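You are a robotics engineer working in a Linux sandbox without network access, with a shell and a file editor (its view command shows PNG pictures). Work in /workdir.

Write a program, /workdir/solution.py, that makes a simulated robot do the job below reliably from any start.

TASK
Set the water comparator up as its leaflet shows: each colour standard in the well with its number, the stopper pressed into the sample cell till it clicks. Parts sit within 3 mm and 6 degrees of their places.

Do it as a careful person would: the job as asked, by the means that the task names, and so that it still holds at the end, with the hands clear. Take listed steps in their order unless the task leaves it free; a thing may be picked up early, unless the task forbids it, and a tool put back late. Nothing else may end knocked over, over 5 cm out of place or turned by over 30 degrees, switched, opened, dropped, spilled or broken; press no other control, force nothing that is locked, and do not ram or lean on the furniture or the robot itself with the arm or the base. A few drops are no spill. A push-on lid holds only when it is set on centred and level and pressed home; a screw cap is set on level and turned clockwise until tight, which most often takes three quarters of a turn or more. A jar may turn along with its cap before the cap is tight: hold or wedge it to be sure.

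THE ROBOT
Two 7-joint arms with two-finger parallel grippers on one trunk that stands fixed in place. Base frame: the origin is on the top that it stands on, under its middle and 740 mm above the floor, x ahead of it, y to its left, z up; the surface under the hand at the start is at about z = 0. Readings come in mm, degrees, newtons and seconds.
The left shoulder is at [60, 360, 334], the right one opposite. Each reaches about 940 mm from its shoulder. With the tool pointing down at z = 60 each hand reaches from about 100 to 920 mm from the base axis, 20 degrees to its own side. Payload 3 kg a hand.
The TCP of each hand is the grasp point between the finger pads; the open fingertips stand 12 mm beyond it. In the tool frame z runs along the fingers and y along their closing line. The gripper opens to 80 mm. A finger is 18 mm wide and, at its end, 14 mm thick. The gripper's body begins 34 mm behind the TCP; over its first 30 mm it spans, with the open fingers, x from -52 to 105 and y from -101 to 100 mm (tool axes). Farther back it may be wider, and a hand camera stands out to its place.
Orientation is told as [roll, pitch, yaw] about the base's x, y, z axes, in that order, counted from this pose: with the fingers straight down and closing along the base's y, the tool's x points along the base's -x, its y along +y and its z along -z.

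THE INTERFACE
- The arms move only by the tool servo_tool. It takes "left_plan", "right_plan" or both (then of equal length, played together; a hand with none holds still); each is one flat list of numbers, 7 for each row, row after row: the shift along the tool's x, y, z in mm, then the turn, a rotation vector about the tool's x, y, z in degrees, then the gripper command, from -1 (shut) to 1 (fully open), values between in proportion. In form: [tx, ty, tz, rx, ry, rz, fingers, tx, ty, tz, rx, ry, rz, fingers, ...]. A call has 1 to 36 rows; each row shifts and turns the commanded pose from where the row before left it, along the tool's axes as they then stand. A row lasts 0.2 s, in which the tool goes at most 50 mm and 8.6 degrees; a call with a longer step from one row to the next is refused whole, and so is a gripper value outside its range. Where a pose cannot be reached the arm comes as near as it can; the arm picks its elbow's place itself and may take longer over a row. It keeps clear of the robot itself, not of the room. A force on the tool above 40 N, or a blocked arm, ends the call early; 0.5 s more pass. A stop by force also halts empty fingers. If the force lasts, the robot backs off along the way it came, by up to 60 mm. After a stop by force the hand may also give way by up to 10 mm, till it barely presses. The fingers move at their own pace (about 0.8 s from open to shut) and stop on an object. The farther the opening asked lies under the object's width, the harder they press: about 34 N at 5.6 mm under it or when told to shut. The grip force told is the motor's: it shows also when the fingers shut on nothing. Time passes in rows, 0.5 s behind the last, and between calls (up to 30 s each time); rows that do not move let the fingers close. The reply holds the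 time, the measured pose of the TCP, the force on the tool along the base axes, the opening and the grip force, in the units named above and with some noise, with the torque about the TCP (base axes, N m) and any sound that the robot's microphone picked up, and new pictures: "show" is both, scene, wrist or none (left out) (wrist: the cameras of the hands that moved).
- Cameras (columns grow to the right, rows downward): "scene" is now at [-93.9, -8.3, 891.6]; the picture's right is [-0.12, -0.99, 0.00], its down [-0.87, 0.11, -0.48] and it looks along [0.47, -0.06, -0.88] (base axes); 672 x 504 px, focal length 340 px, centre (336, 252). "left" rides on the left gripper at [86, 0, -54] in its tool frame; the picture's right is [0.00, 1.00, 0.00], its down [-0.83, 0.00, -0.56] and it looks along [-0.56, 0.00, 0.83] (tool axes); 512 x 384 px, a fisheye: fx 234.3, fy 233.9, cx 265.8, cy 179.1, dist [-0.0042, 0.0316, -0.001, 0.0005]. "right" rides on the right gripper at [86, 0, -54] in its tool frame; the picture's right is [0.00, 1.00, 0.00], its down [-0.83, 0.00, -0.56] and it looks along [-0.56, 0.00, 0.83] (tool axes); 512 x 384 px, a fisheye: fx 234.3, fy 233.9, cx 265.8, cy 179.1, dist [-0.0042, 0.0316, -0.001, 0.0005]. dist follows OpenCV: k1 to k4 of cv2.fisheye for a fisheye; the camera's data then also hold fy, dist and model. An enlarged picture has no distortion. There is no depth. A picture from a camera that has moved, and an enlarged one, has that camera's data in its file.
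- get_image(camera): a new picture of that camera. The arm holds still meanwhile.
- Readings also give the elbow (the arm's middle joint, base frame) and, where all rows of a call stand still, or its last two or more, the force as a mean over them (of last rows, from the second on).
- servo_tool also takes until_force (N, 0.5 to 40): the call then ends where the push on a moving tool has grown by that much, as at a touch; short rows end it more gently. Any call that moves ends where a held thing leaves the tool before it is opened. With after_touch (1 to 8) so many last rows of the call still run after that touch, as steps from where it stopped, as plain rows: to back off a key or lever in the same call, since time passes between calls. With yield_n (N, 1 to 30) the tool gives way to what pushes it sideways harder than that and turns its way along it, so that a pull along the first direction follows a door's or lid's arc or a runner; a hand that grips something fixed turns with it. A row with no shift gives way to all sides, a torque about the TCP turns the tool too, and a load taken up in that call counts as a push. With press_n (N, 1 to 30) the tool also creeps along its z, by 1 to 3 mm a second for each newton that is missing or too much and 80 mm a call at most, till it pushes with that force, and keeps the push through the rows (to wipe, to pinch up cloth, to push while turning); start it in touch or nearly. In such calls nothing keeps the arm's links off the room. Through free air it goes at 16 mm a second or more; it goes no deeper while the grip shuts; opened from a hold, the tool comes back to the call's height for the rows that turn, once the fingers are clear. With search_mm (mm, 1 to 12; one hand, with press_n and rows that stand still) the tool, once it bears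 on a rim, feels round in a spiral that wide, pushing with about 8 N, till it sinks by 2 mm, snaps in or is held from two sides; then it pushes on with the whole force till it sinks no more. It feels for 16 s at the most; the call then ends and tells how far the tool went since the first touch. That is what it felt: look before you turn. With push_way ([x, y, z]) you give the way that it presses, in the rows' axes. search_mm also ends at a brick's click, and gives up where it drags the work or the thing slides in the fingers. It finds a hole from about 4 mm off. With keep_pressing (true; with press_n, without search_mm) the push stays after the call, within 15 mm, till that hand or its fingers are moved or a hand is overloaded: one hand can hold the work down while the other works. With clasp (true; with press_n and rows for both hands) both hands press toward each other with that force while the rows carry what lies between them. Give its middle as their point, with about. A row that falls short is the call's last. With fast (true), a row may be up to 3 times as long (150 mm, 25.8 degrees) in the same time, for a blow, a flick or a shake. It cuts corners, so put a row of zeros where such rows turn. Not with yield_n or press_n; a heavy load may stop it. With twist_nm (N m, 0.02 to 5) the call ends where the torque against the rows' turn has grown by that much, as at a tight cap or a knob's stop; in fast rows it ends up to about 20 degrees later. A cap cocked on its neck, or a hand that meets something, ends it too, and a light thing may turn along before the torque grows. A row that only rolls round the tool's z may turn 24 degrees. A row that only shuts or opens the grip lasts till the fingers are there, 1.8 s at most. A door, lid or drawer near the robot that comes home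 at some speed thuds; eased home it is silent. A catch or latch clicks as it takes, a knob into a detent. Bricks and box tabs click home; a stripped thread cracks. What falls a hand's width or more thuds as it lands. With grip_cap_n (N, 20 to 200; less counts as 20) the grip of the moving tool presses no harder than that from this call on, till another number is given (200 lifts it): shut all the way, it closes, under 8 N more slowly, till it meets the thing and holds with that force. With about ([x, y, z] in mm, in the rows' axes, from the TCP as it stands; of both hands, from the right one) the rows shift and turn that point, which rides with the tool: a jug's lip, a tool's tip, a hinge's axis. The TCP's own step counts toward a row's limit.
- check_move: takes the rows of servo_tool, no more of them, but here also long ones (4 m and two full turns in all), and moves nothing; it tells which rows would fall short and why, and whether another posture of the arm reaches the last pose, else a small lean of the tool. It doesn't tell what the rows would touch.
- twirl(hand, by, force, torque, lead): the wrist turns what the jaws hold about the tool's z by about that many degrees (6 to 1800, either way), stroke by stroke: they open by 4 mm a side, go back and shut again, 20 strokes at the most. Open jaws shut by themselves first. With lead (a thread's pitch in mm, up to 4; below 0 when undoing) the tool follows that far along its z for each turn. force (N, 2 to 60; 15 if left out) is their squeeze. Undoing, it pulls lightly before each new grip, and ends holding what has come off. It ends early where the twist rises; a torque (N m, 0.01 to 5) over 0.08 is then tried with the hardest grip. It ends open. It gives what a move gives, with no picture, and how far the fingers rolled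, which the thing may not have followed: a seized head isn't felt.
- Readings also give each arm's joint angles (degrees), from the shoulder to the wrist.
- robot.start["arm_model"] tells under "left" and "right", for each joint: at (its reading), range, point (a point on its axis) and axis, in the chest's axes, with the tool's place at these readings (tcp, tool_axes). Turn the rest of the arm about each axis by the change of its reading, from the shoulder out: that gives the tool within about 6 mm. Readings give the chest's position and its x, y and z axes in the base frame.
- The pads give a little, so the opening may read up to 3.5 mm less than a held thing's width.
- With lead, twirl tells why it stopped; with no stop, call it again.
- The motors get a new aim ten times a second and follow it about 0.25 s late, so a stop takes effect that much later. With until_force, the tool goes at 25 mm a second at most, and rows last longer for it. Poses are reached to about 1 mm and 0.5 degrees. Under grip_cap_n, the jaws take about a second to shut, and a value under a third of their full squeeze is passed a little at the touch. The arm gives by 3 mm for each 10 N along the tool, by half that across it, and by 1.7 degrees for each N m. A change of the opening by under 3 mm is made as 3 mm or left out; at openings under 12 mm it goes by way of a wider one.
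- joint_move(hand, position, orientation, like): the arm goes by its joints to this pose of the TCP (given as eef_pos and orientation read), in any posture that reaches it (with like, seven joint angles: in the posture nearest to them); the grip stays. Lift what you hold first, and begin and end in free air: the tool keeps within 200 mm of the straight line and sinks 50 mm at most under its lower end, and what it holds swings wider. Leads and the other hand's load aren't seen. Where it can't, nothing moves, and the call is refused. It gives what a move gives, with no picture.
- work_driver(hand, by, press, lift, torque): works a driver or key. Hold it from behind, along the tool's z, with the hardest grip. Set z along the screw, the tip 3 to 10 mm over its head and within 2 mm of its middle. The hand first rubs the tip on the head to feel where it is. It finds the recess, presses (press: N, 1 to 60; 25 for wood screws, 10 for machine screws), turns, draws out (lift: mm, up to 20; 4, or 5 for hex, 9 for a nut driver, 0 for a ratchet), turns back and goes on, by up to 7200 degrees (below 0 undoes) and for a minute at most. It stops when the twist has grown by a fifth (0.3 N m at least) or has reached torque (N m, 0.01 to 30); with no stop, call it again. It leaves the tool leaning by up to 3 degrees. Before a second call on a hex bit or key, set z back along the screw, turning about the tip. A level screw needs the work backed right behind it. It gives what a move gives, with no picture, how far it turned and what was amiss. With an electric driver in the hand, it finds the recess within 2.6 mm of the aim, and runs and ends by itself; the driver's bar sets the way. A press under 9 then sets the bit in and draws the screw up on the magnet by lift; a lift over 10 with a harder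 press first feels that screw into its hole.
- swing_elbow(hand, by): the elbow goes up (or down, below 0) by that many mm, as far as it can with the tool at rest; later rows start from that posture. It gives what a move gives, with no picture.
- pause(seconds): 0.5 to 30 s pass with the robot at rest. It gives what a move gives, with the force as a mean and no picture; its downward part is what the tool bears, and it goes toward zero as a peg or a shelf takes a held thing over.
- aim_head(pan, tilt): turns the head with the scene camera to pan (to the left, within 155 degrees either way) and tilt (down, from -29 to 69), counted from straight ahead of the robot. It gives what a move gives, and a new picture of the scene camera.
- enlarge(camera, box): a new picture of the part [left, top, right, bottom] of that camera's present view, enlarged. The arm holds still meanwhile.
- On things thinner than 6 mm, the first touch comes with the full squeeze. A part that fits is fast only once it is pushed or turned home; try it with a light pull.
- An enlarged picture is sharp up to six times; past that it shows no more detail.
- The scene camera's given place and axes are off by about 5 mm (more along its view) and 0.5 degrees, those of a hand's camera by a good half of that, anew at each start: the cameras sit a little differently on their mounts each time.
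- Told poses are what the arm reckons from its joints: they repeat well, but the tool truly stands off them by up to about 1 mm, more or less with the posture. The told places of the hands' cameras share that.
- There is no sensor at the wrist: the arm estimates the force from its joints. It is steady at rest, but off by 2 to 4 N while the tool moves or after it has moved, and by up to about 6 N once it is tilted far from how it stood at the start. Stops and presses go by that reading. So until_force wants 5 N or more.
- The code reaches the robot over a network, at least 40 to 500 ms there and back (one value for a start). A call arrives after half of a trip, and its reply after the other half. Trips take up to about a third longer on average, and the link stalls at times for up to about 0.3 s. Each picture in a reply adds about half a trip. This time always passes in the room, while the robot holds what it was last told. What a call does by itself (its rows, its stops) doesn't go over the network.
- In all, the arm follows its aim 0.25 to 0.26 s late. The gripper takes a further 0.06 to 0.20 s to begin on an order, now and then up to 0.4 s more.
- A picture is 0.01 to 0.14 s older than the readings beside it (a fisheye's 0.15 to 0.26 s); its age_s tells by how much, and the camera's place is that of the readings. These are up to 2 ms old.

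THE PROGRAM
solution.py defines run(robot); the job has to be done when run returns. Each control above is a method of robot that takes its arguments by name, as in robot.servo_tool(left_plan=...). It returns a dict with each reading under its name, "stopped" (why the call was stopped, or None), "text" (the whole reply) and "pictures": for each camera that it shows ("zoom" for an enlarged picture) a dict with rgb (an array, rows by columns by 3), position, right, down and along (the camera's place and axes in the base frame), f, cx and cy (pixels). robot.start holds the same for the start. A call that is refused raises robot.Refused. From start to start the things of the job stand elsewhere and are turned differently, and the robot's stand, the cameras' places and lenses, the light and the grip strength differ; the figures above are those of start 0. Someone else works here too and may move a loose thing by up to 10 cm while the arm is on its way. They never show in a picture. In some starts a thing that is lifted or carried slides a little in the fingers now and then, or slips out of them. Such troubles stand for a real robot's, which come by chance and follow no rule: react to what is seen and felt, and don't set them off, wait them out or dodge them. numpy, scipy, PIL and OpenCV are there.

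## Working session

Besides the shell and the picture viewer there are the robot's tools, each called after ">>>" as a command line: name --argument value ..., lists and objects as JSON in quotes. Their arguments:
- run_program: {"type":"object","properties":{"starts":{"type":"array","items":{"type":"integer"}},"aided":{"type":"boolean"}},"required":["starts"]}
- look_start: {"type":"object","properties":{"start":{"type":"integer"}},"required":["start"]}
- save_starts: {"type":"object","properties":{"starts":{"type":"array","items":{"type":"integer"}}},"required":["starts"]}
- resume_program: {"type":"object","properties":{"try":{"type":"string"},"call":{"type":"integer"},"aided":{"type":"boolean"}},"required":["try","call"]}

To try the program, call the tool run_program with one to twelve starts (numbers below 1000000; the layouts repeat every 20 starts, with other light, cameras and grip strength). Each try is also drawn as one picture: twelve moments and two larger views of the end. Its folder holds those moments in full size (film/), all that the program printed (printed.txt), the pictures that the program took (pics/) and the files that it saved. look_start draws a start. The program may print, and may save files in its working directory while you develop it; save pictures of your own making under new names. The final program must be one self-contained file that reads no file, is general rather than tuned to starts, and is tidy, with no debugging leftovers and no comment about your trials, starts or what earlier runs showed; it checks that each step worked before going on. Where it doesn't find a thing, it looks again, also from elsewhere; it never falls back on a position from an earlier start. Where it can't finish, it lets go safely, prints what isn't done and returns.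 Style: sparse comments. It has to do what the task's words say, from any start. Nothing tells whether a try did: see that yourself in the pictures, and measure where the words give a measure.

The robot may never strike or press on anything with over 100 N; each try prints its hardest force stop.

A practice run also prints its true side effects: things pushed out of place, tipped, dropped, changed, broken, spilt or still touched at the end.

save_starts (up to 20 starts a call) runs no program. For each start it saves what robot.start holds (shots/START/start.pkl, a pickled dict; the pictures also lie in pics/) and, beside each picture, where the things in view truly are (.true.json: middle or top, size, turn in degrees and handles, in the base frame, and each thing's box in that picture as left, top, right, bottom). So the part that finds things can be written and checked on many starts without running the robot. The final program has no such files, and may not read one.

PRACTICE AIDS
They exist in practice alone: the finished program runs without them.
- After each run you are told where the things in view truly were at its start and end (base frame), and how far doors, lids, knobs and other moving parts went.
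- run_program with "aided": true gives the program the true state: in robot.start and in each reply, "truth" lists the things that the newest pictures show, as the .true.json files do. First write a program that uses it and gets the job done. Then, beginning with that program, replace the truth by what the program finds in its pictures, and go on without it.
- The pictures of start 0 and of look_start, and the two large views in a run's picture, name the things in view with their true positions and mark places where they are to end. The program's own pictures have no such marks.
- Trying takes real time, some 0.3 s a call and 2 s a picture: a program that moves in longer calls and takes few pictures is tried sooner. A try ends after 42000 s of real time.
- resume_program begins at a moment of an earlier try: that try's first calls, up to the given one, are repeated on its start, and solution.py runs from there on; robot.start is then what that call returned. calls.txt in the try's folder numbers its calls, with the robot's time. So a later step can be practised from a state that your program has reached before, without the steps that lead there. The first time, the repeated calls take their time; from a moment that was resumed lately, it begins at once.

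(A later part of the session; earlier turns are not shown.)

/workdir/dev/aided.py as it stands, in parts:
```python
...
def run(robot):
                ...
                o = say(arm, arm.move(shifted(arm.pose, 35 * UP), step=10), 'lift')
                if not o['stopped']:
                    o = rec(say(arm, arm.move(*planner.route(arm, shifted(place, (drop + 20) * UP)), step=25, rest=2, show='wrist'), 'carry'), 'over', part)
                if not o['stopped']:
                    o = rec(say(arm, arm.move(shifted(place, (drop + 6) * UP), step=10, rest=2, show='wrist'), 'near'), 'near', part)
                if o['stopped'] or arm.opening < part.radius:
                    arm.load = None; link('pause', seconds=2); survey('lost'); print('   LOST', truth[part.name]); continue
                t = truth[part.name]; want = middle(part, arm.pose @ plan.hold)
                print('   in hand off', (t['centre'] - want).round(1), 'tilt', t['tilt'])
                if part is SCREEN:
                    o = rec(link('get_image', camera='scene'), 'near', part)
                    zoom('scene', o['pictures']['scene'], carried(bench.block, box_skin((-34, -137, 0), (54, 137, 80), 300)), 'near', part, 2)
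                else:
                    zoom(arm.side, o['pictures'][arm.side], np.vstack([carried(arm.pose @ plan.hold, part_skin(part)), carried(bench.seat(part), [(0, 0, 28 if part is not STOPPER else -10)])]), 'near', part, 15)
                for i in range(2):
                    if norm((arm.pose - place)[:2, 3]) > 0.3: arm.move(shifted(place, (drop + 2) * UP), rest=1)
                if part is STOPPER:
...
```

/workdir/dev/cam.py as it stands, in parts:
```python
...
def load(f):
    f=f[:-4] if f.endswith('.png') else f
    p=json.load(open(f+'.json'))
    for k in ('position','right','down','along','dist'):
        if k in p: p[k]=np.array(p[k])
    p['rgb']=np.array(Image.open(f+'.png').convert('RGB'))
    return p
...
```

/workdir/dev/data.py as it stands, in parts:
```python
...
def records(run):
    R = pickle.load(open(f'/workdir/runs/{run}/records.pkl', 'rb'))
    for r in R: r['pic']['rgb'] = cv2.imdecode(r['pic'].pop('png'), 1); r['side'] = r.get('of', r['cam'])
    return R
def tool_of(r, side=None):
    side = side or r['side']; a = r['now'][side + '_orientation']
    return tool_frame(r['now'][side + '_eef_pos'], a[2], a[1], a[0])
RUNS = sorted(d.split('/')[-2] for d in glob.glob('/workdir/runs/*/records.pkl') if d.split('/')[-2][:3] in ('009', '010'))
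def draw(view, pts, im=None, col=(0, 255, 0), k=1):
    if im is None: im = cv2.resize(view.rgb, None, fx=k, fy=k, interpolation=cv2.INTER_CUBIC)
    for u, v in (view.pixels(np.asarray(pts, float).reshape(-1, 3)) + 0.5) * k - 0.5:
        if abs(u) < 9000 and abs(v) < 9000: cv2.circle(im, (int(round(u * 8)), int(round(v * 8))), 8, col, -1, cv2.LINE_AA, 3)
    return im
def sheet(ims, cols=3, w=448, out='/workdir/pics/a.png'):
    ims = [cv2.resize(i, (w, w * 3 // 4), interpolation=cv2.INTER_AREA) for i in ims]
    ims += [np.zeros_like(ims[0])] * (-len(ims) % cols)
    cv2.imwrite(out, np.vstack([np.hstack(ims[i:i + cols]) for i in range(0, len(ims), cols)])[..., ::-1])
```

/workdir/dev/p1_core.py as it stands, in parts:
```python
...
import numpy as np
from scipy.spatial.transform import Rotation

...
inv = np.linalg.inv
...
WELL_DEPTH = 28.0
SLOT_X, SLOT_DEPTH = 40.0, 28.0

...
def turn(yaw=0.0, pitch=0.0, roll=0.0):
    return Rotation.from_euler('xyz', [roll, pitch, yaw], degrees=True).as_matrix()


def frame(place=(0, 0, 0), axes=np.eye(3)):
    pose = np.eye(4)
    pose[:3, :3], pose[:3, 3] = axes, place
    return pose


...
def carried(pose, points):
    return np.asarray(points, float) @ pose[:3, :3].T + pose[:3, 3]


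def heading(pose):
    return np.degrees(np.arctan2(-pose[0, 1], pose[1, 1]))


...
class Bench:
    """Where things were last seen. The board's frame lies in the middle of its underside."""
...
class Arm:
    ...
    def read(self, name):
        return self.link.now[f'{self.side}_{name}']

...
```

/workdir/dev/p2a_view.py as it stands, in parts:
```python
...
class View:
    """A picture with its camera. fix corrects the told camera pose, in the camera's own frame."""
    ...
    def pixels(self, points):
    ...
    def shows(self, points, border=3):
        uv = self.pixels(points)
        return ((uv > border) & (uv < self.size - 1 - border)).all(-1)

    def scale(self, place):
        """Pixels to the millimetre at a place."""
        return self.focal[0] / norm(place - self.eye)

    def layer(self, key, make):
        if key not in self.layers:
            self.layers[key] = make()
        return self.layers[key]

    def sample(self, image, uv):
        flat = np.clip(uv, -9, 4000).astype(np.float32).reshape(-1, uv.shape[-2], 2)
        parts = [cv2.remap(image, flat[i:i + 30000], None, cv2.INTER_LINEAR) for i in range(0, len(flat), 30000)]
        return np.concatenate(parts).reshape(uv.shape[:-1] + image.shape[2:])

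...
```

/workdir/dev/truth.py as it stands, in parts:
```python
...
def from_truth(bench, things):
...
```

```bash
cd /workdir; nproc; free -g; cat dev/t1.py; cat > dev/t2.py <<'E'
exec(open('/workdir/dev/data.py').read())
R=records('009_start3')
print(len(R)); 
for i,r in enumerate(R[:24]): print(i,r['tag'],r['cam'],r['side'],r['part'],r['pic']['rgb'].shape, round(r['pic']['f']))
sheet([r['pic']['rgb'] for r in R[:6]],3,560)
E
python3 dev/t2.py; cat shots/13/pics/000_scene.true.json | head -c 1500
```

```text
2
               total        used        free      shared  buff/cache   available
Mem:               3           0           3           0           0           3
Swap:              0           0           0
exec(open('/workdir/dev/data.py').read())
R=records('010_start6'); F=[r for r in R if r['tag']=='fingers' and r['cam']=='zoom']
ims=[]
for r in F[2:4]:
    v=View(r['pic']); T=tool_of(r); print((inv(T)@v.told).round(4)[:3])
    im=v.rgb.copy(); im=np.clip(255*(im/255.)**.6,0,255).astype(np.uint8)
    ims.append(im)
a=ims[0][10:250,350:610]; b=ims[1][10:250,60:320]
cv2.imwrite('/workdir/pics/a.png',cv2.resize(np.hstack([a,b]),None,fx=2.5,fy=2.5,interpolation=cv2.INTER_CUBIC)[...,::-1])
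78
0 survey scene scene None (504, 672, 3) 253
1 survey zoom scene None (504, 672, 3) 1300
2 survey zoom scene None (504, 672, 3) 1327
3 survey zoom scene None (504, 672, 3) 1355
4 fingers left left None (384, 512, 3) 234
5 fingers zoom left None (512, 512, 3) 751
6 fingers zoom left None (512, 512, 3) 750
7 fingers right right None (384, 512, 3) 234
8 fingers zoom right None (512, 512, 3) 753
9 fingers zoom right None (512, 512, 3) 751
10 hover left left sample cell (384, 512, 3) 234
11 hover zoom left sample cell (512, 512, 3) 817
12 grasp left left sample cell (384, 512, 3) 234
13 over left left sample cell (384, 512, 3) 234
14 near left left sample cell (384, 512, 3) 234
15 near zoom left sample cell (512, 512, 3) 650
16 after left left sample cell (384, 512, 3) 234
17 hover left left stopper (384, 512, 3) 234
18 hover zoom left stopper (512, 512, 3) 1294
19 grasp left left stopper (384, 512, 3) 234
20 over left left stopper (384, 512, 3) 234
21 near left left stopper (384, 512, 3) 234
22 near zoom left stopper (512, 512, 3) 969
23 after left left stopper (384, 512, 3) 234
{"time_s": 0.0, "things": [{"name": "orange colour standard", "centre": [367.0, 247.0, 49.0], "size": [16.0, 16.0, 74.0], "yaw": -90.0, "tilt": 0, "foot_top_z": [12.0, 86.0], "box": [248, 225, 257, 237]}, {"name": "yellow colour standard", "centre": [292.0, 295.0, 49.0], "size": [16.0, 16.0, 74.0], "yaw": -90.0, "tilt": 0, "foot_top_z": [12.0, 86.0], "box": [230, 247, 240, 258]}, {"name": "green colour standard", "centre": [367.0, 199.0, 49.0], "size": [16.0, 16.0, 74.0], "yaw": -90.0, "tilt": 0, "foot_top_z": [12.0, 86.0], "box": [263, 225, 271, 236]}, {"name": "teal colour standard", "centre": [292.0, 199.0, 49.0], "size": [16.0, 16.0, 74.0], "yaw": -90.0, "tilt": 0, "foot_top_z": [12.0, 86.0], "box":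 [261, 246, 270, 257]}, {"name": "blue colour standard", "centre": [367.0, 295.0, 49.0], "size": [16.0, 16.0, 74.0], "yaw": -90.0, "tilt": 0, "foot_top_z": [12.0, 86.0], "box": [233, 226, 243, 237]}, {"name": "purple colour standard", "centre": [292.0, 247.0, 49.0], "size": [16.0, 16.0, 74.0], "yaw": -90.0, "tilt": 0, "foot_top_z": [12.0, 86.0], "box": [246, 246, 255, 258]}, {"name": "sample cell", "centre": [173.0, -112.0, 12.0], "size": [24.0, 24.0, 62.0], "yaw": 95.0, "tilt": 90, "foot_top_z": [-5.0, 29.0], "box": [361, 278, 371, 300]}, {"name": "opal screen", "centre": [442.0, -200.0, 47.0], "size": [200.0, 4.0, 70.0], "yaw": -90.0, "tilt": 0, "foot_top_z": [12.0, 82.0], "box": [356, 203, 418, 216]}, {"name": "cell stopper", "centre": [358.0, -326.0, 22.0], "size": [25.0, 2
```

View /workdir/pics/a.png

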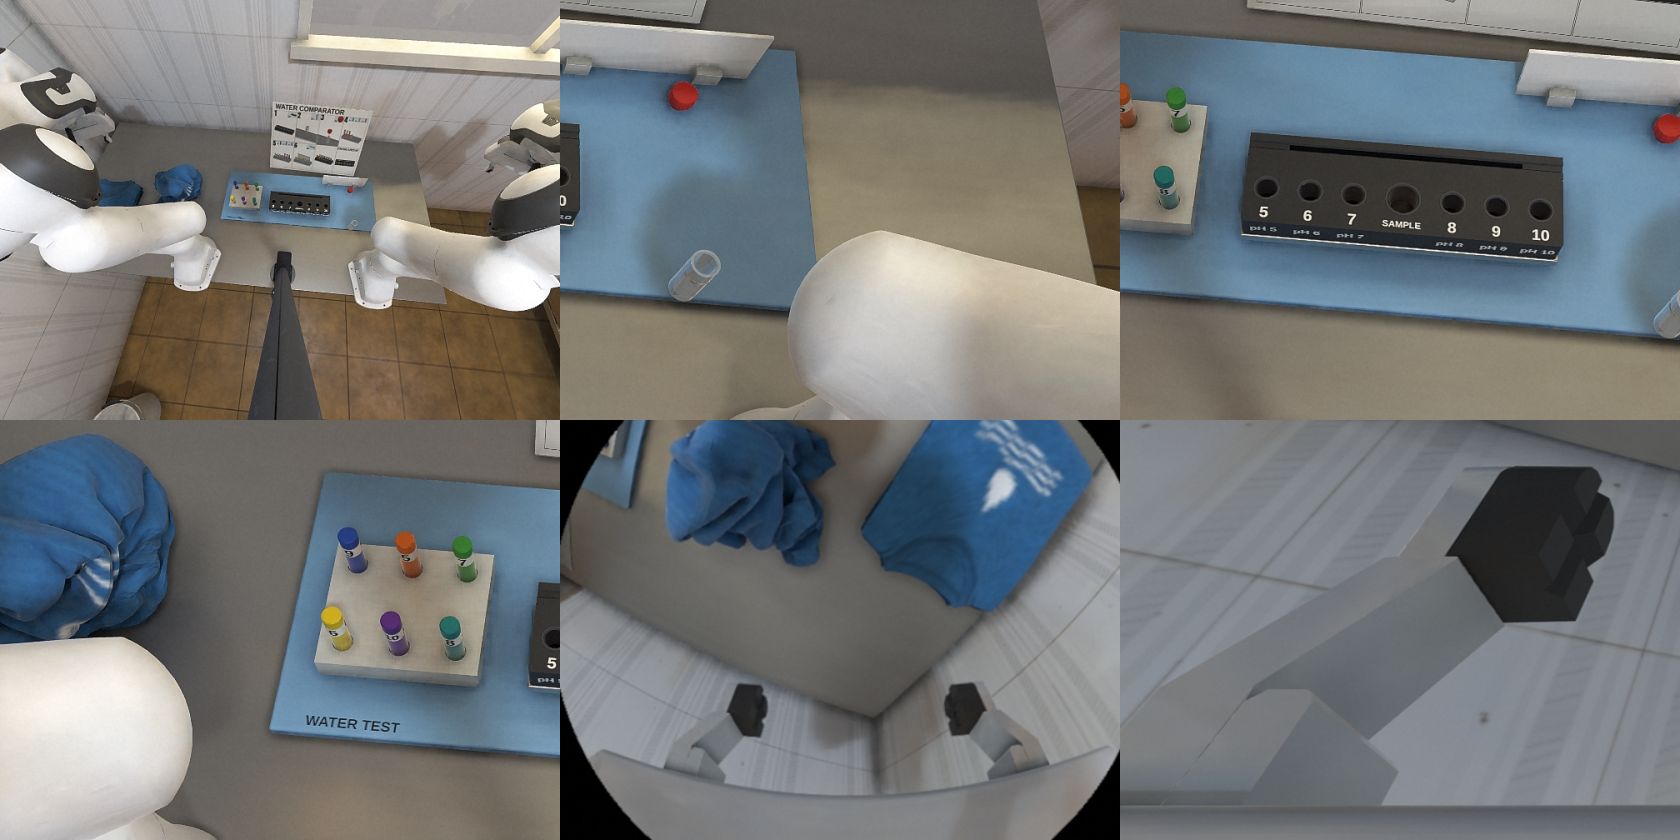

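```bash
cd /workdir; cat > dev/t2.py <<'E'
exec(open('/workdir/dev/data.py').read())
R=records('009_start3')
sheet([R[i]['pic']['rgb'] for i in (10,12,13,14,17,19,20,21,24,26,27,28)],4,480)
E
python3 dev/t2.py
```

```text
(no output)
```

View /workdir/pics/a.png

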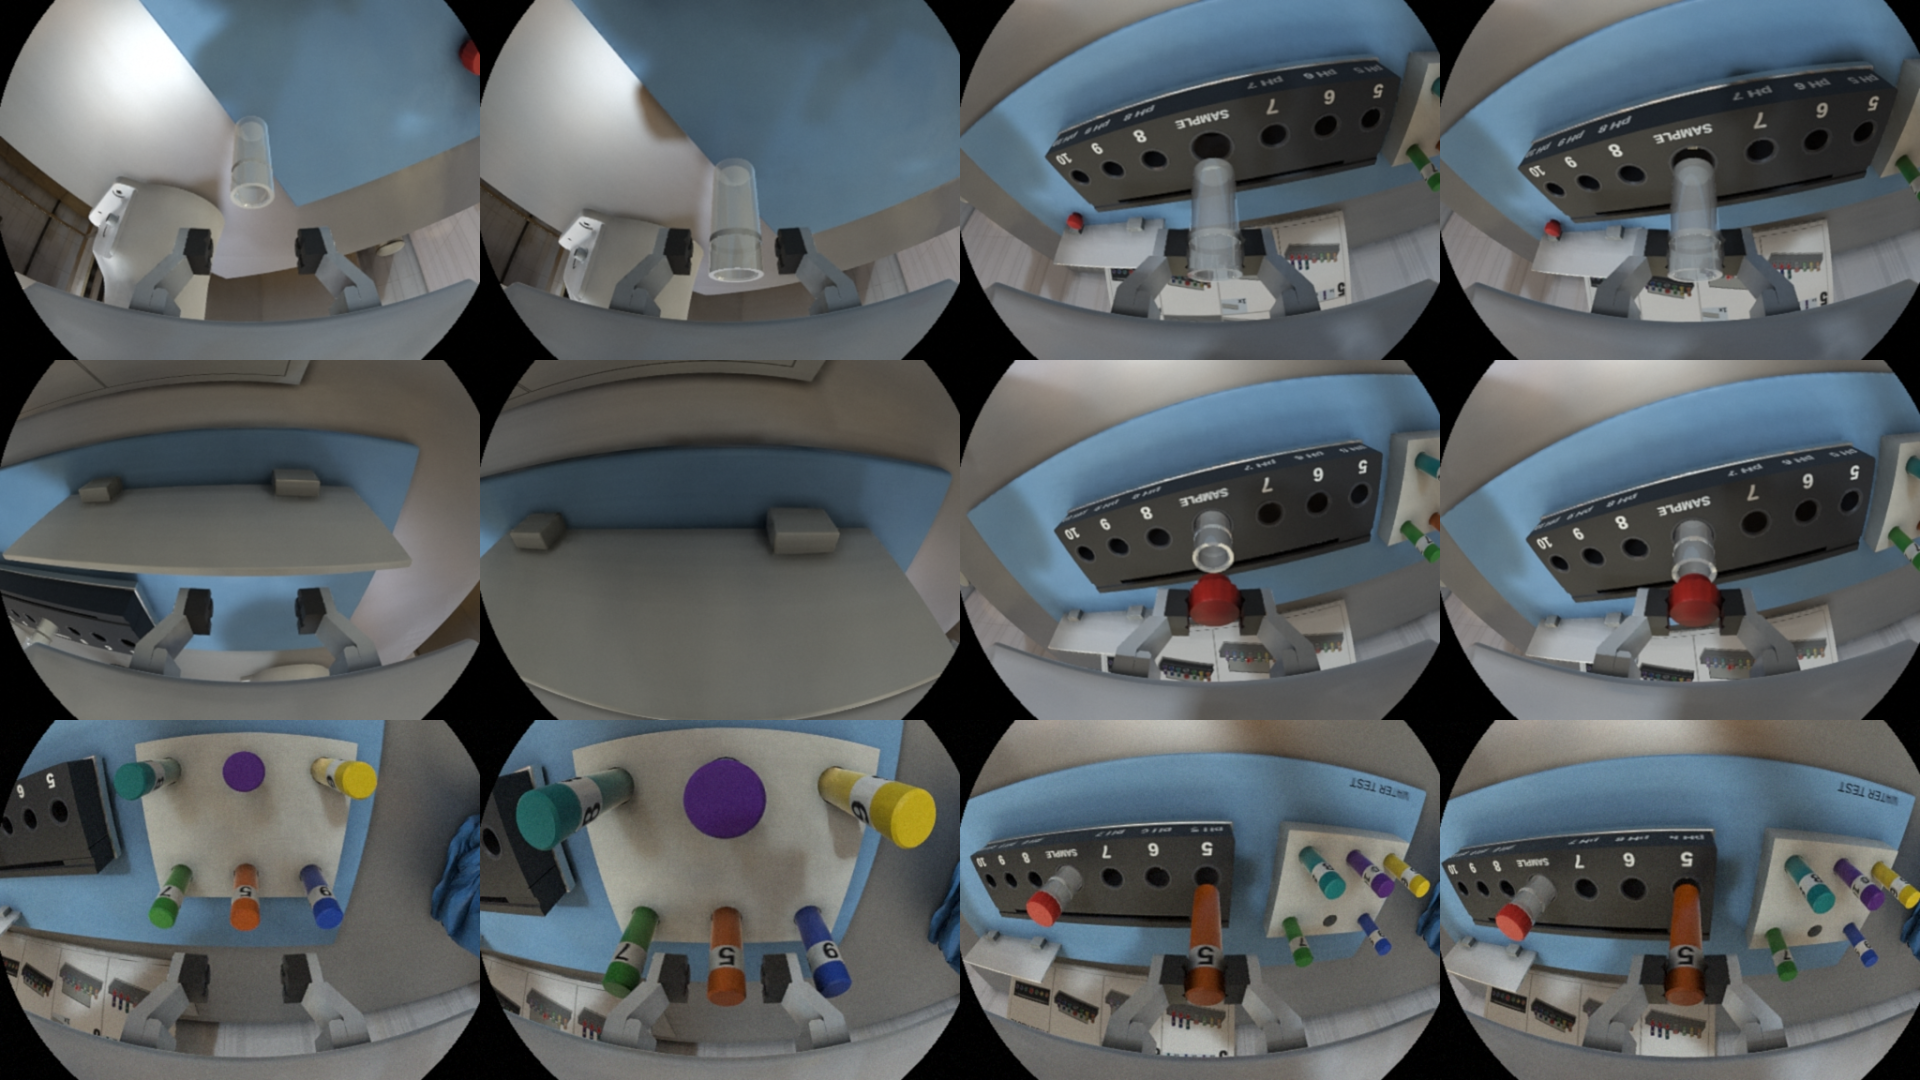

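```bash
cd /workdir
grep -h "in hand off\|LOST\|left the tool" runs/009_*/log.txt runs/010_*/log.txt | cut -c1-150 | awk '{printf "%s | ", $0} END {print ""}' | sed 's/   in hand off//g; s/  */ /g' | head -c 4000
cat > dev/t3.py <<'E'
exec(open('/workdir/dev/data.py').read())
def ortho(view, pose, low, high, k):
    xs=np.arange(high[0],low[0],-1/k); ys=np.arange(high[1],low[1],-1/k)
    P=np.stack(np.meshgrid(xs,ys,[0],indexing='ij'),-1)[:,:,0]
    return view.sample(view.rgb, view.pixels(carried(pose,P)))
ims=[]
for run in RUNS[:4]:
    R=records(run); b=Bench(); from_truth(b,R[0]['truth'].values())
    for r in (R[2],[r for r in R if r['tag']=='over'][1]):
        ims.append(ortho(View(r['pic']),b.block,(-50,-150),(65,150),2.5))
cv2.imwrite('pics/a.png',np.vstack([np.hstack(ims[i:i+2]) for i in range(0,8,2)])[...,::-1])
E
python3 dev/t3.py
```

```text
 [-0.2 0.2 -0.1] tilt 0 | [ 1.1 0.4 -0.2] tilt 0 | [-0.7 0.4 -0.5] tilt 0 | [-0.1 -0.3 -0.3] tilt 0 | [-0.3 -0.7 -0.9] tilt 1 | [-0. 0. 0.1] tilt 0 | [ 0.1 0.3 -0.5] tilt 0 | [ 0.2 -0.3 -0.7] tilt 1 | [-0.3 1.2 0.2] tilt 0 | [ 0.4 0.3 -0.1] tilt 0 | [-0.8 0.2 0.2] tilt 0 | [-0.3 -0.2 0.7] tilt 0 | [ 0.3 -0.6 -0.1] tilt 0 | [ 0.1 -0.6 -0.6] tilt 0 | [ 0.6 -0.6 -0.1] tilt 1 | [-0. -0.3 0.2] tilt 0 | [ 0.3 -0. -0.3] tilt 1 | [ 0.5 0.8 -0.1] tilt 0 | carry 30.3 [253.7, -70.3, 121.3] F [0.1, -0.3, -0.4] w 0.0 ['stopped in row 5 (left hand): the held thing left the tool; the comman'] | LOST {'name': 'sample cell', 'centre': [239.0, -110.0, 43.0], 'size': [24.0, 24.0, 62.0], 'yaw': 98.0, 'tilt': 0, 'foot_top_z': [12.0, 74.0]} | [0. 0.4 0.2] tilt 1 | [ 0.8 -0.1 -0.4] tilt 0 | [-1.1 -0.1 0.2] tilt 1 | [-0.1 0.1 -0.8] tilt 0 | [-0.6 0.4 -0.7] tilt 0 | [-0.1 -0.6 0.5] tilt 0 | [-0.5 -0.3 -0.9] tilt 1 | [-0.4 -0.2 -0. ] tilt 0 | [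 0. 0.1 -1.3] tilt 0 | [-0.4 -0.1 0.1] tilt 0 | [ 1.3 -0.1 0.3] tilt 0 | [-0.4 0.5 -0.7] tilt 0 | [-0.6 -0.4 -0. ] tilt 0 | [ 0.3 0.2 -0.5] tilt 1 | [ 0.7 -0.3 -0.5] tilt 0 | [-1.2 -0. -0.4] tilt 0 | [ 0.9 -0.9 -0.5] tilt 1 | [-0.7 -0.8 -1. ] tilt 1 | [0.3 0.3 0.4] tilt 0 | [-0.2 0.7 0.1] tilt 0 | [ 0.2 -0.2 0.1] tilt 1 | [0.4 0.6 0.1] tilt 0 | [-0.6 0.4 -0.8] tilt 0 | [ 0.5 0.9 -0.3] tilt 0 | [0.2 0.8 0.6] tilt 0 | [ 2.5 0.3 -0.7] tilt 0 | [ 0.8 -0.6 -0.3] tilt 1 | lift 83.2 [317.2, 146.7, 114.7] F [-2.1, 2.1, 0.1] w 0.0 ['stopped in row 6 (right hand): the held thing left the tool; the comma'] | LOST {'name': 'orange colour standard', 'centre': [317.0, 147.0, 49.0], 'size': [16.0, 16.0, 74.0], 'yaw': -89.0, 'tilt': 0, 'foot_top_z': [12.0, 8 | [-1. 0.2 -0. ] tilt 0 | [-1. -0.3 0.1] tilt 1 | [-1. -0.2 -0.2] tilt 0 | [0.5 0.4 0.7] tilt 0 | [-0.4 -0.2 1.3] tilt 1 | [ 0.3 0.1 -0.8] tilt 0 | [ 1. -0.2 -0. ] tilt 0 | 
```

View /workdir/pics/a.png

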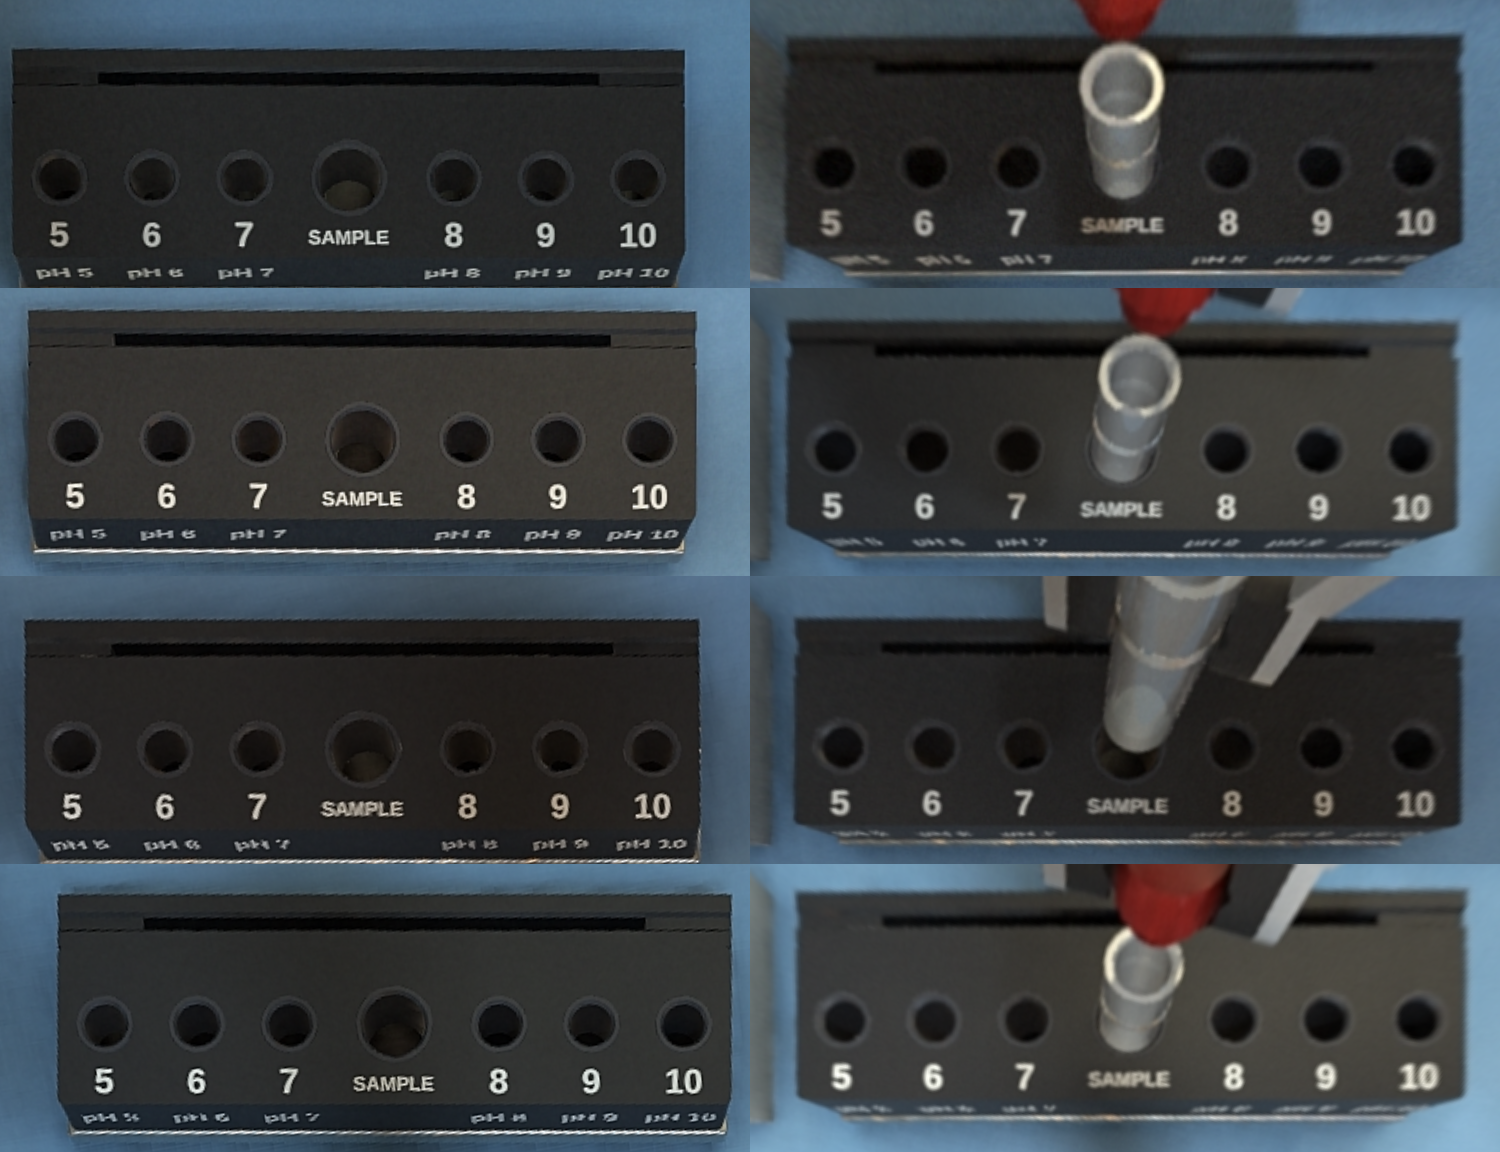

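```bash
cd /workdir; cat > dev/t3.py <<'E'
exec(open('/workdir/dev/data.py').read())
def ortho(view, pose, low, high, k):
    xs=high[0]-(np.arange(round((high[0]-low[0])*k))+.5)/k; ys=high[1]-(np.arange(round((high[1]-low[1])*k))+.5)/k
    P=np.stack(np.meshgrid(xs,ys,[0],indexing='ij'),-1)[:,:,0]
    return view.sample(view.rgb.astype(np.float32), view.pixels(carried(pose,P))), P
ims=[]; k=6
for run in RUNS:
    R=records(run); b=Bench(); from_truth(b,R[0]['truth'].values())
    im,P=ortho(View(R[2]['pic']),b.block,(-50,-160),(70,160),k); g=im.mean(2)
    ims.append(g)
ref=ims[0]; acc=[]
mask=np.zeros(ref.shape,np.uint8); mask[(P[...,0]>-29)&(P[...,0]<50)&(abs(P[...,1]+0)<126)]=1
for g in ims:
    sub=np.s_[int((70+12)*k):int((70+32)*k), int(35*k):int(285*k)]
    m=cv2.matchTemplate(g,ref[sub],cv2.TM_CCOEFF_NORMED); v,u=np.unravel_index(m.argmax(),m.shape)
    W=np.array([[1,0,u],[0,1,v]],np.float32)
    sub2=np.s_[int((70-48)*k):int((70+30)*k), int(38*k):int(282*k)]
    W[0,2]+=3*k; W[1,2]-=60*k
    c,W=cv2.findTransformECC(ref[sub2],g,W,cv2.MOTION_AFFINE,(3,100,1e-6),None,5)
    W=np.vstack([W,[0,0,1]])@np.array([[1,0,-sub2[1].start],[0,1,-sub2[0].start],[0,0,1]])
    a=cv2.warpAffine(g,W[:2],ref.shape[::-1],flags=cv2.WARP_INVERSE_MAP|cv2.INTER_LINEAR); acc.append(a/np.median(a[mask>0])); print(run,round(c,3),W[:2,:2].round(3).ravel())
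A=np.mean(acc,0); np.save('pics/blockavg.npy',A)
cv2.imwrite('pics/a.png',np.clip(A*100,0,255))
E
python3 dev/t3.py
```

```text
010_start6 1.0 [1. 0. 0. 1.]
010_start6 0.954 [ 9.930e-01 -3.000e-03  1.000e-03  1.001e+00]
010_start6 0.958 [ 1.003 -0.004 -0.002  1.008]
010_start6 0.93 [ 1.002e+00 -7.000e-03 -1.000e-03  1.011e+00]
010_start6 0.96 [ 1.003 -0.007  0.002  1.014]
010_start6 0.953 [ 1.004 -0.009  0.006  1.008]
010_start6 0.96 [ 1.009e+00 -4.000e-03 -1.000e-03  1.012e+00]
010_start6 0.965 [ 1.003e+00 -1.000e-03 -4.000e-03  1.006e+00][ WARN:0@5.559] global loadsave.cpp:1063 imwrite_ Unsupported depth image for selected encoder is fallbacked to CV_8U.
```

View /workdir/pics/a.png

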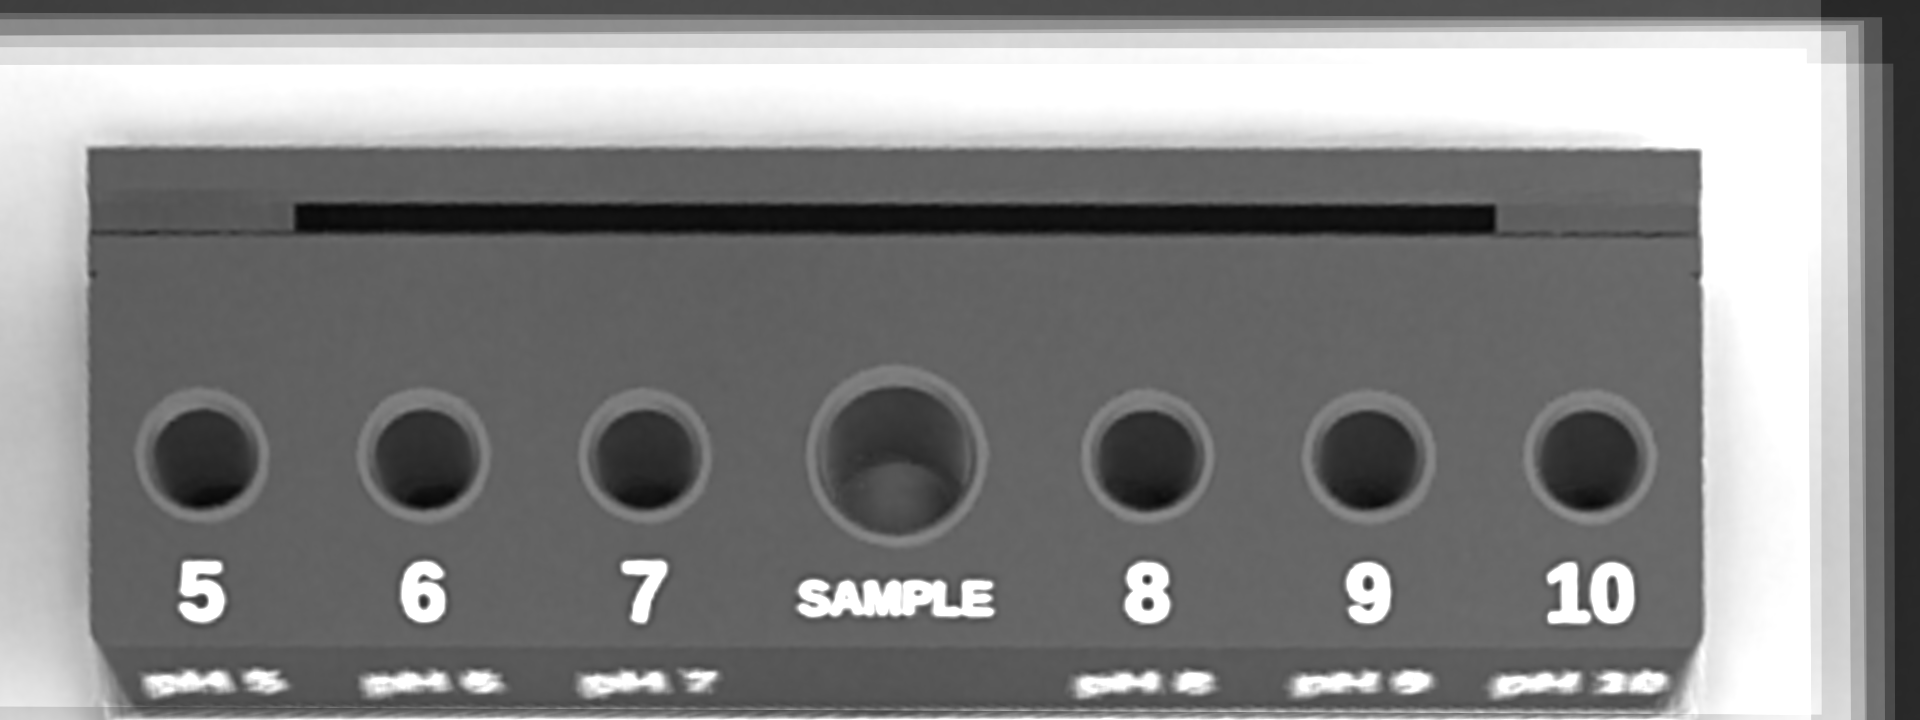

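```bash
cd /workdir; cat > dev/t4.py <<'E'
import numpy as np, cv2
from scipy.optimize import minimize
from scipy.ndimage import map_coordinates as mc
A=np.load('pics/blockavg.npy'); a=np.linspace(0,2*np.pi,120)
C=[]
for u,r in zip((202,423,644,897,1147,1368,1590),(66,66,66,90,66,66,66)):
    f=lambda p:-(mc(A,[p[1]+(p[2]-2)*np.sin(a),p[0]+(p[2]-2)*np.cos(a)],order=1)-mc(A,[p[1]+(p[2]+2)*np.sin(a),p[0]+(p[2]+2)*np.cos(a)],order=1)).mean()
    p=minimize(f,[u,456,r],method='Nelder-Mead').x; C.append(p)
C=np.array(C); ys=np.array([116,79,42,0,-42,-79,-116]); z=C[:,0]+1j*C[:,1]
m,c=np.polyfit(ys,z,1); k=abs(m)
to=lambda u,v:(lambda w:(round(w.imag,2),round(w.real,2)))((u+1j*v-c)/m)
print(k,[to(*p[:2]) for p in C],(C[:,2]/k).round(1))
for u,w in zip(C[:,0],(9,9,9,20,9,9,11)):
    s=np.s_[550:638,int(u-w*k):int(u+w*k)]; g=A[s]-np.median(A[s][[0,-1]]); 
    b=np.clip(g/g.max()-0.15,0,.5); V,U=np.mgrid[s]
    print(to((U*b).sum()/b.sum(),(V*b).sum()/b.sum()), round(b.sum()*2/k/k,1), round(g.max(),1))
print('slot ends',to(295,219),to(1495.5,219),'edges',to(897,204),to(897,233),'back',to(897,149),to(88,149),to(1701,150),'front',to(897,646))
E
python3 dev/t4.py 2>&1 | sed 's/np.float64//g'
```

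```text
5.982666396337329 [((-0.03), (116.03)), ((0.03), (78.97)), ((0.01), (42.0)), ((0.01), (-0.02)), ((0.01), (-41.98)), ((-0.06), (-79.02)), ((0.03), (-115.99))] [11.2 11.2 11.1 15.1 11.1 11.1 11.1]
((-22.72), (116.12)) 44.7 4.2
((-22.91), (79.15)) 44.9 4.2
((-21.62), (41.92)) 31.8 4.2
((-23.85), (0.38)) 111.0 4.2
((-22.8), (-42.01)) 48.4 4.1
((-22.68), (-79.07)) 45.9 4.2
((-22.96), (-116.48)) 76.1 4.3
slot ends ((39.41), (100.5)) ((39.66), (-100.16)) edges ((42.04), (-0.12)) ((37.2), (-0.13)) back ((51.24), (-0.11)) ((51.07), (135.11)) ((51.24), (-134.5)) front ((-31.84), (-0.21))
```

```bash
cd /workdir; sed -i 's/^SLOT_X, SLOT_DEPTH = 40.0, 28.0/SLOT_X, SLOT_DEPTH = 40.5, 28.0/' dev/p1_core.py
cat >> dev/p2a_view.py <<'E'


def grid(low, high, step):
    """Points of the plane z = 0, laid out as a picture."""
    x, y = (np.arange(a, b + step / 2, step) for a, b in zip(low, high))
    return np.stack(np.meshgrid(x, y, [0.0], indexing='ij'), -1)[:, :, 0]
E
cat > dev/p2b_see.py <<'E'


# ---------------------------------------------------------------- fixtures

# Each label on the block: the middle of its ink, half its width and the ink's area.
LABELS = np.array([(-22.7, 116.1, 4, 45), (-22.9, 79.15, 4, 45), (-21.6, 41.9, 4, 32), (-23.85, 0.4, 17, 111),
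                   (-22.8, -42.0, 4, 48), (-22.7, -79.1, 4, 46), (-22.95, -116.5, 8, 76)])


def ink(view, points, step):
    """How far the picture at these points stands out as thin and light on dark."""
    grey = view.sample(view.layer('grey', lambda: view.rgb.astype(np.float32).mean(2)), view.pixels(points))
    size = int(7 / step) | 1
    ground = cv2.morphologyEx(grey, cv2.MORPH_OPEN, np.ones((size, size)))
    return (grey - ground) / (ground + 15)


def read_labels(view, block):
    """The labels that are in plain sight near their places: their numbers and pixels."""
    numbers, pixels = [], []
    for number, (x, y, half, area) in enumerate(LABELS):
        at = np.array([x, y, 0.0])
        for _ in range(2):
            patch = carried(block, at + grid((-7, -half - 4), (7, half + 4), 1 / 3))
            grey = view.sample(view.rgb, view.pixels(patch)).astype(float).mean(2)
            rim = np.concatenate([grey[0], grey[-1], grey[:, 0], grey[:, -1]])
            ground = np.median(rim)
            peak = np.percentile(grey, 97) - ground + 1e-6
            weight = np.clip((grey - ground) / peak - 0.2, 0, 0.5) + 1e-9
            centre = np.average(patch, (0, 1), np.broadcast_to(weight[..., None], patch.shape))
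            at = carried(inv(block), centre)
        if (view.shows(patch).all() and peak > 0.5 * ground + 8 and rim.max() - ground < 0.45 * peak
                and 0.7 < weight.sum() / 4.5 / area < 1.6):
            numbers.append(number)
            pixels.append(view.pixels(centre))
    return numbers, np.array(pixels)


def match_labels(view, guess, reach, yaws):
    """The block's pose near the guess at which the row of labels fits best."""
    plane = grid((-32, -128), (-14, 128), 1)
    model = np.any([(np.abs(plane[..., :2] - (x, y)) < (3 if half > 10 else 5, half)).all(-1)
                    for x, y, half, _ in LABELS], 0)
    best, found = -1, guess
    for yaw in yaws:
        pose = guess @ frame(axes=turn(yaw))
        points = carried(pose, grid((-32 - reach, -128 - reach), (-14 + reach, 128 + reach), 1))
        seen = cv2.GaussianBlur(np.clip(ink(view, points, 1), 0, 1), (0, 0), 1.5)
        _, fit, _, (v, u) = cv2.minMaxLoc(cv2.matchTemplate(seen, model.astype(np.float32), cv2.TM_CCOEFF))
        if fit > best:
            best, found = fit, pose @ frame((u - reach, v - reach, 0))
    return found


def fit_block(view, guess, reach=14, yaws=(-3, -1.5, 0, 1.5, 3)):
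    """The block's pose as this camera sees it, or None."""
    block = match_labels(view, guess, reach, yaws)
    for _ in range(2):
        numbers, pixels = read_labels(view, block)
        if len(numbers) < 3:
            return None
        marks = LABELS[numbers, :3] * (1, 1, 0)

        def misses(p, start=block):
            pose = start @ frame(p[:3], turn(p[3]))
            off = (view.pixels(carried(pose, marks)) - pixels) / view.scale(pose[:3, 3])
            return np.append(off, (pose[2, 3] - guess[2, 3]) * 0.05)
        fit = least_squares(misses, np.zeros(4), loss='soft_l1', f_scale=0.3)
        block = block @ frame(fit.x[:3], turn(fit.x[3]))
    return block if np.median(np.abs(fit.fun)) < 0.5 else None
E
sed -i 's/^from scipy.spatial.transform import Rotation/from scipy.optimize import least_squares\nfrom scipy.spatial.transform import Rotation/' dev/p1_core.py
cat > dev/t5.py <<'E'
exec(open('/workdir/dev/data.py').read())
np.set_printoptions(suppress=True,linewidth=200,precision=2)
out={}
for name in RUNS:
    R=records(name); obs={'left':[],'right':[]}; fails=0
    for r in R:
        if r['cam'] in obs and r['tag'] in ('over','near','after'):
            b=Bench(); from_truth(b,r['truth'].values()); v=View(r['pic'])
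            B=fit_block(v,b.block)
            if B is None: fails+=1; continue
            n,px=read_labels(v,B); obs[r['cam']].append((v,carried(b.block,LABELS[n,:3]*(1,1,0)),px))
    for side,O in obs.items():
        if len(O)<3: continue
        def res(p):
            o=[]
            for v,P,px in O:
                f0=v.focal.copy(); v.pose=v.told@frame(p[:3],Rotation.from_rotvec(p[3:6],degrees=True).as_matrix()); v.focal=f0*(1+p[6]/100)
                o.append(((v.pixels(P)-px)/v.scale(P[0])).ravel()); v.focal=f0
            return np.concatenate(o+[p[3:6]*2,p[6:]*.5])
        f=least_squares(res,np.zeros(7),loss='soft_l1')
        out[name,side]=f.x
        print(name,side,len(O),'fails',fails,'labels',np.mean([len(o[1]) for o in O]).round(1),f.x,'rms',f.fun.std().round(2))
pickle.dump(out,open('pics/cal_true.pkl','wb'))
E
time python3 dev/t5.py
```

```text
009_start1 left 6 fails 3 labels 7.0 [-0.19  0.37  1.26 -0.16 -0.18  0.05  0.17] rms 0.59
009_start1 right 18 fails 3 labels 6.9 [-4.68 -0.15  1.18 -0.44 -0.29 -0.34  0.03] rms 0.19
009_start3 left 6 fails 3 labels 7.0 [-1.78 -0.37  0.15 -0.09  0.08 -0.15 -0.33] rms 0.26
009_start3 right 18 fails 3 labels 6.5 [ 1.89 -1.69  6.36 -0.01  0.28 -0.01 -0.15] rms 0.15
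010_start10 left 4 fails 0 labels 6.2 [ 3.66  3.21 -8.13  0.24 -0.72 -0.09  4.84] rms 1.47
010_start10 right 6 fails 0 labels 7.0 [-3.21  1.61  1.92  0.02  0.06  0.12 -0.41] rms 0.26
010_start16 left 5 fails 0 labels 7.0 [ 1.26 -2.78 -1.51  0.06 -0.03  0.02 -0.26] rms 0.29
010_start2 left 6 fails 3 labels 6.5 [ 0.65 -1.11 -2.42 -0.06 -0.57  0.18 -0.17] rms 0.87
010_start2 right 18 fails 3 labels 6.9 [ 3.45  2.66  5.99  0.06 -0.17  0.25 -0.08] rms 0.18
010_start4 left 5 fails 0 labels 7.0 [-0.47  0.5   2.34 -0.05 -0.38 -0.3   0.04] rms 0.63
010_start5 left 6 fails 3 labels 7.0 [-1.72  0.8   3.06  0.12 -0.25  0.03 -0.07] rms 0.39
010_start5 right 18 fails 3 labels 6.7 [ 1.8   0.17  1.76 -0.08  0.14 -0.03 -0.15] rms 0.19
010_start6 left 18 fails 3 labels 6.7 [-0.18 -1.69 -1.82 -0.24 -0.19  0.11 -0.18] rms 0.27
010_start6 right 6 fails 3 labels 6.2 [ 0.68  1.68 -3.55  0.02 -0.04  0.26 -0.25] rms 0.12
real	0m11.467s
user	0m11.244s
sys	0m0.299s
```

```bash
cd /workdir; cat > dev/t6.py <<'E'
exec(open('/workdir/dev/data.py').read())
np.set_printoptions(suppress=True,linewidth=200,precision=2)
cal=pickle.load(open('pics/cal_true.pkl','rb')); ims=[]
for name in ('009_start1','010_start10','010_start2','010_start4'):
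    R=records(name)
    for r in R:
        if r['cam']=='left' and r['tag'] in ('over','near','after'):
            p=cal[name,'left']*(name!='010_start10'); b=Bench(); from_truth(b,r['truth'].values()); v=View(r['pic'],frame(p[:3],Rotation.from_rotvec(p[3:6],degrees=True).as_matrix()))
            B=fit_block(v,b.block)
            if B is None: ims.append(draw(v,carried(b.block,LABELS[:,:3]*(1,1,0)))); continue
            print(name,r['tag'],r['part'],(B-b.block)[:3,3],round(heading(B)-heading(b.block),2),r['pic'].get('age_s'),(inv(tool_of(r))@v.told)[:3,3], r['now']['left_contact_force'])
r=[r for r in records('009_start3') if r['tag']=='near' and r['side']=='scene']
sheet(ims[:4]+[q['pic']['rgb'] for q in r],3,560)
E
python3 dev/t6.py
```

```text
009_start1 over sample cell [-0.25  0.18  0.31] -0.02 0.179 [ 87.     0.34 -53.85] [-1.4, -1.5, 3.1]
009_start1 near sample cell [0.05 0.12 0.3 ] 0.02 0.158 [ 86.7   -0.07 -53.9 ] [1.1, -0.8, 2.6]
009_start1 after sample cell [-0.29 -0.07  0.14] -0.01 0.162 [ 86.83   0.34 -53.81] [-1.7, -2.6, 0.3]
009_start1 over stopper [-0.21  0.2   0.32] -0.01 0.155 [ 86.92   0.26 -53.86] [1.9, -2.7, 2.3]
009_start1 near stopper [-0.05  0.24  0.16] 0.02 0.183 [ 86.7    0.05 -53.9 ] [2.1, -1.5, -0.5]
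009_start1 after stopper [-0.18 -0.04  0.13] -0.04 0.166 [ 86.79  -0.04 -53.75] [-0.1, -2.6, 0.1]
010_start10 over sample cell [-0.77  5.44 -0.46] -0.25 0.17 [ 86.04   0.48 -53.99] [0.1, -0.3, -0.4]
010_start10 over sample cell [-2.62 -1.16 -1.2 ] -0.13 0.162 [ 85.52   0.42 -53.9 ] [-0.3, -0.6, 0.3]
010_start10 near sample cell [-2.73 -1.15 -1.33] -0.11 0.189 [ 85.54   0.32 -54.1 ] [1.4, -0.5, 0.7]
010_start10 after sample cell [-2.54 -1.15 -1.23] -0.11 0.19 [ 85.67   0.24 -53.97] [1.4, -0.1, 0.5]
010_start2 over sample cell [ 0.38 -0.12 -0.36] -0.01 0.207 [ 85.32  -0.14 -54.05] [0.9, -0.8, -0.5]
010_start2 near sample cell [ 0.26  0.08 -0.12] 0.04 0.208 [ 85.59   0.06 -54.  ] [0.6, -1.4, 0.5]
010_start2 after sample cell [ 0.18  0.06 -0.21] 0.03 0.214 [ 85.63   0.16 -53.9 ] [1.7, 0.4, 0.4]
010_start2 over stopper [ 0.11 -0.04 -0.26] -0.04 0.209 [ 85.51   0.01 -54.05] [1.6, -0.8, 0.0]
010_start2 near stopper [ 0.04  0.3  -0.48] -0.02 0.199 [ 85.85  -0.05 -53.7 ] [0.6, -0.2, 0.6]
010_start2 after stopper [ 0.12  0.05 -0.28] -0.03 0.201 [ 85.67   0.06 -54.1 ] [1.0, 0.8, 1.6]
010_start4 over sample cell [-0.13  0.02  0.06] 0.0 0.234 [ 87.1   0.3 -53.7] [-1.0, -1.0, -2.6]
010_start4 near sample cell [0.06 0.29 0.08] -0.0 0.227 [ 86.9   0.7 -53.8] [-0.2, 0.4, -1.7]
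010_start4 after sample cell [-0.02  0.09 -0.12] -0.02 0.224 [ 87.1   0.3 -53.6] [-1.3, -0.5, -3.1]
010_start4 over stopper [-0.   -0.14  0.1 ] -0.03 0.228 [ 86.85   0.12 -53.81] [-0.7, -2.0, -2.9]
010_start4 near stopper [-0.09  0.02  0.1 ] -0.02 0.221 [ 86.86   0.35 -53.75] [-0.5, -0.6, -2.8]
```

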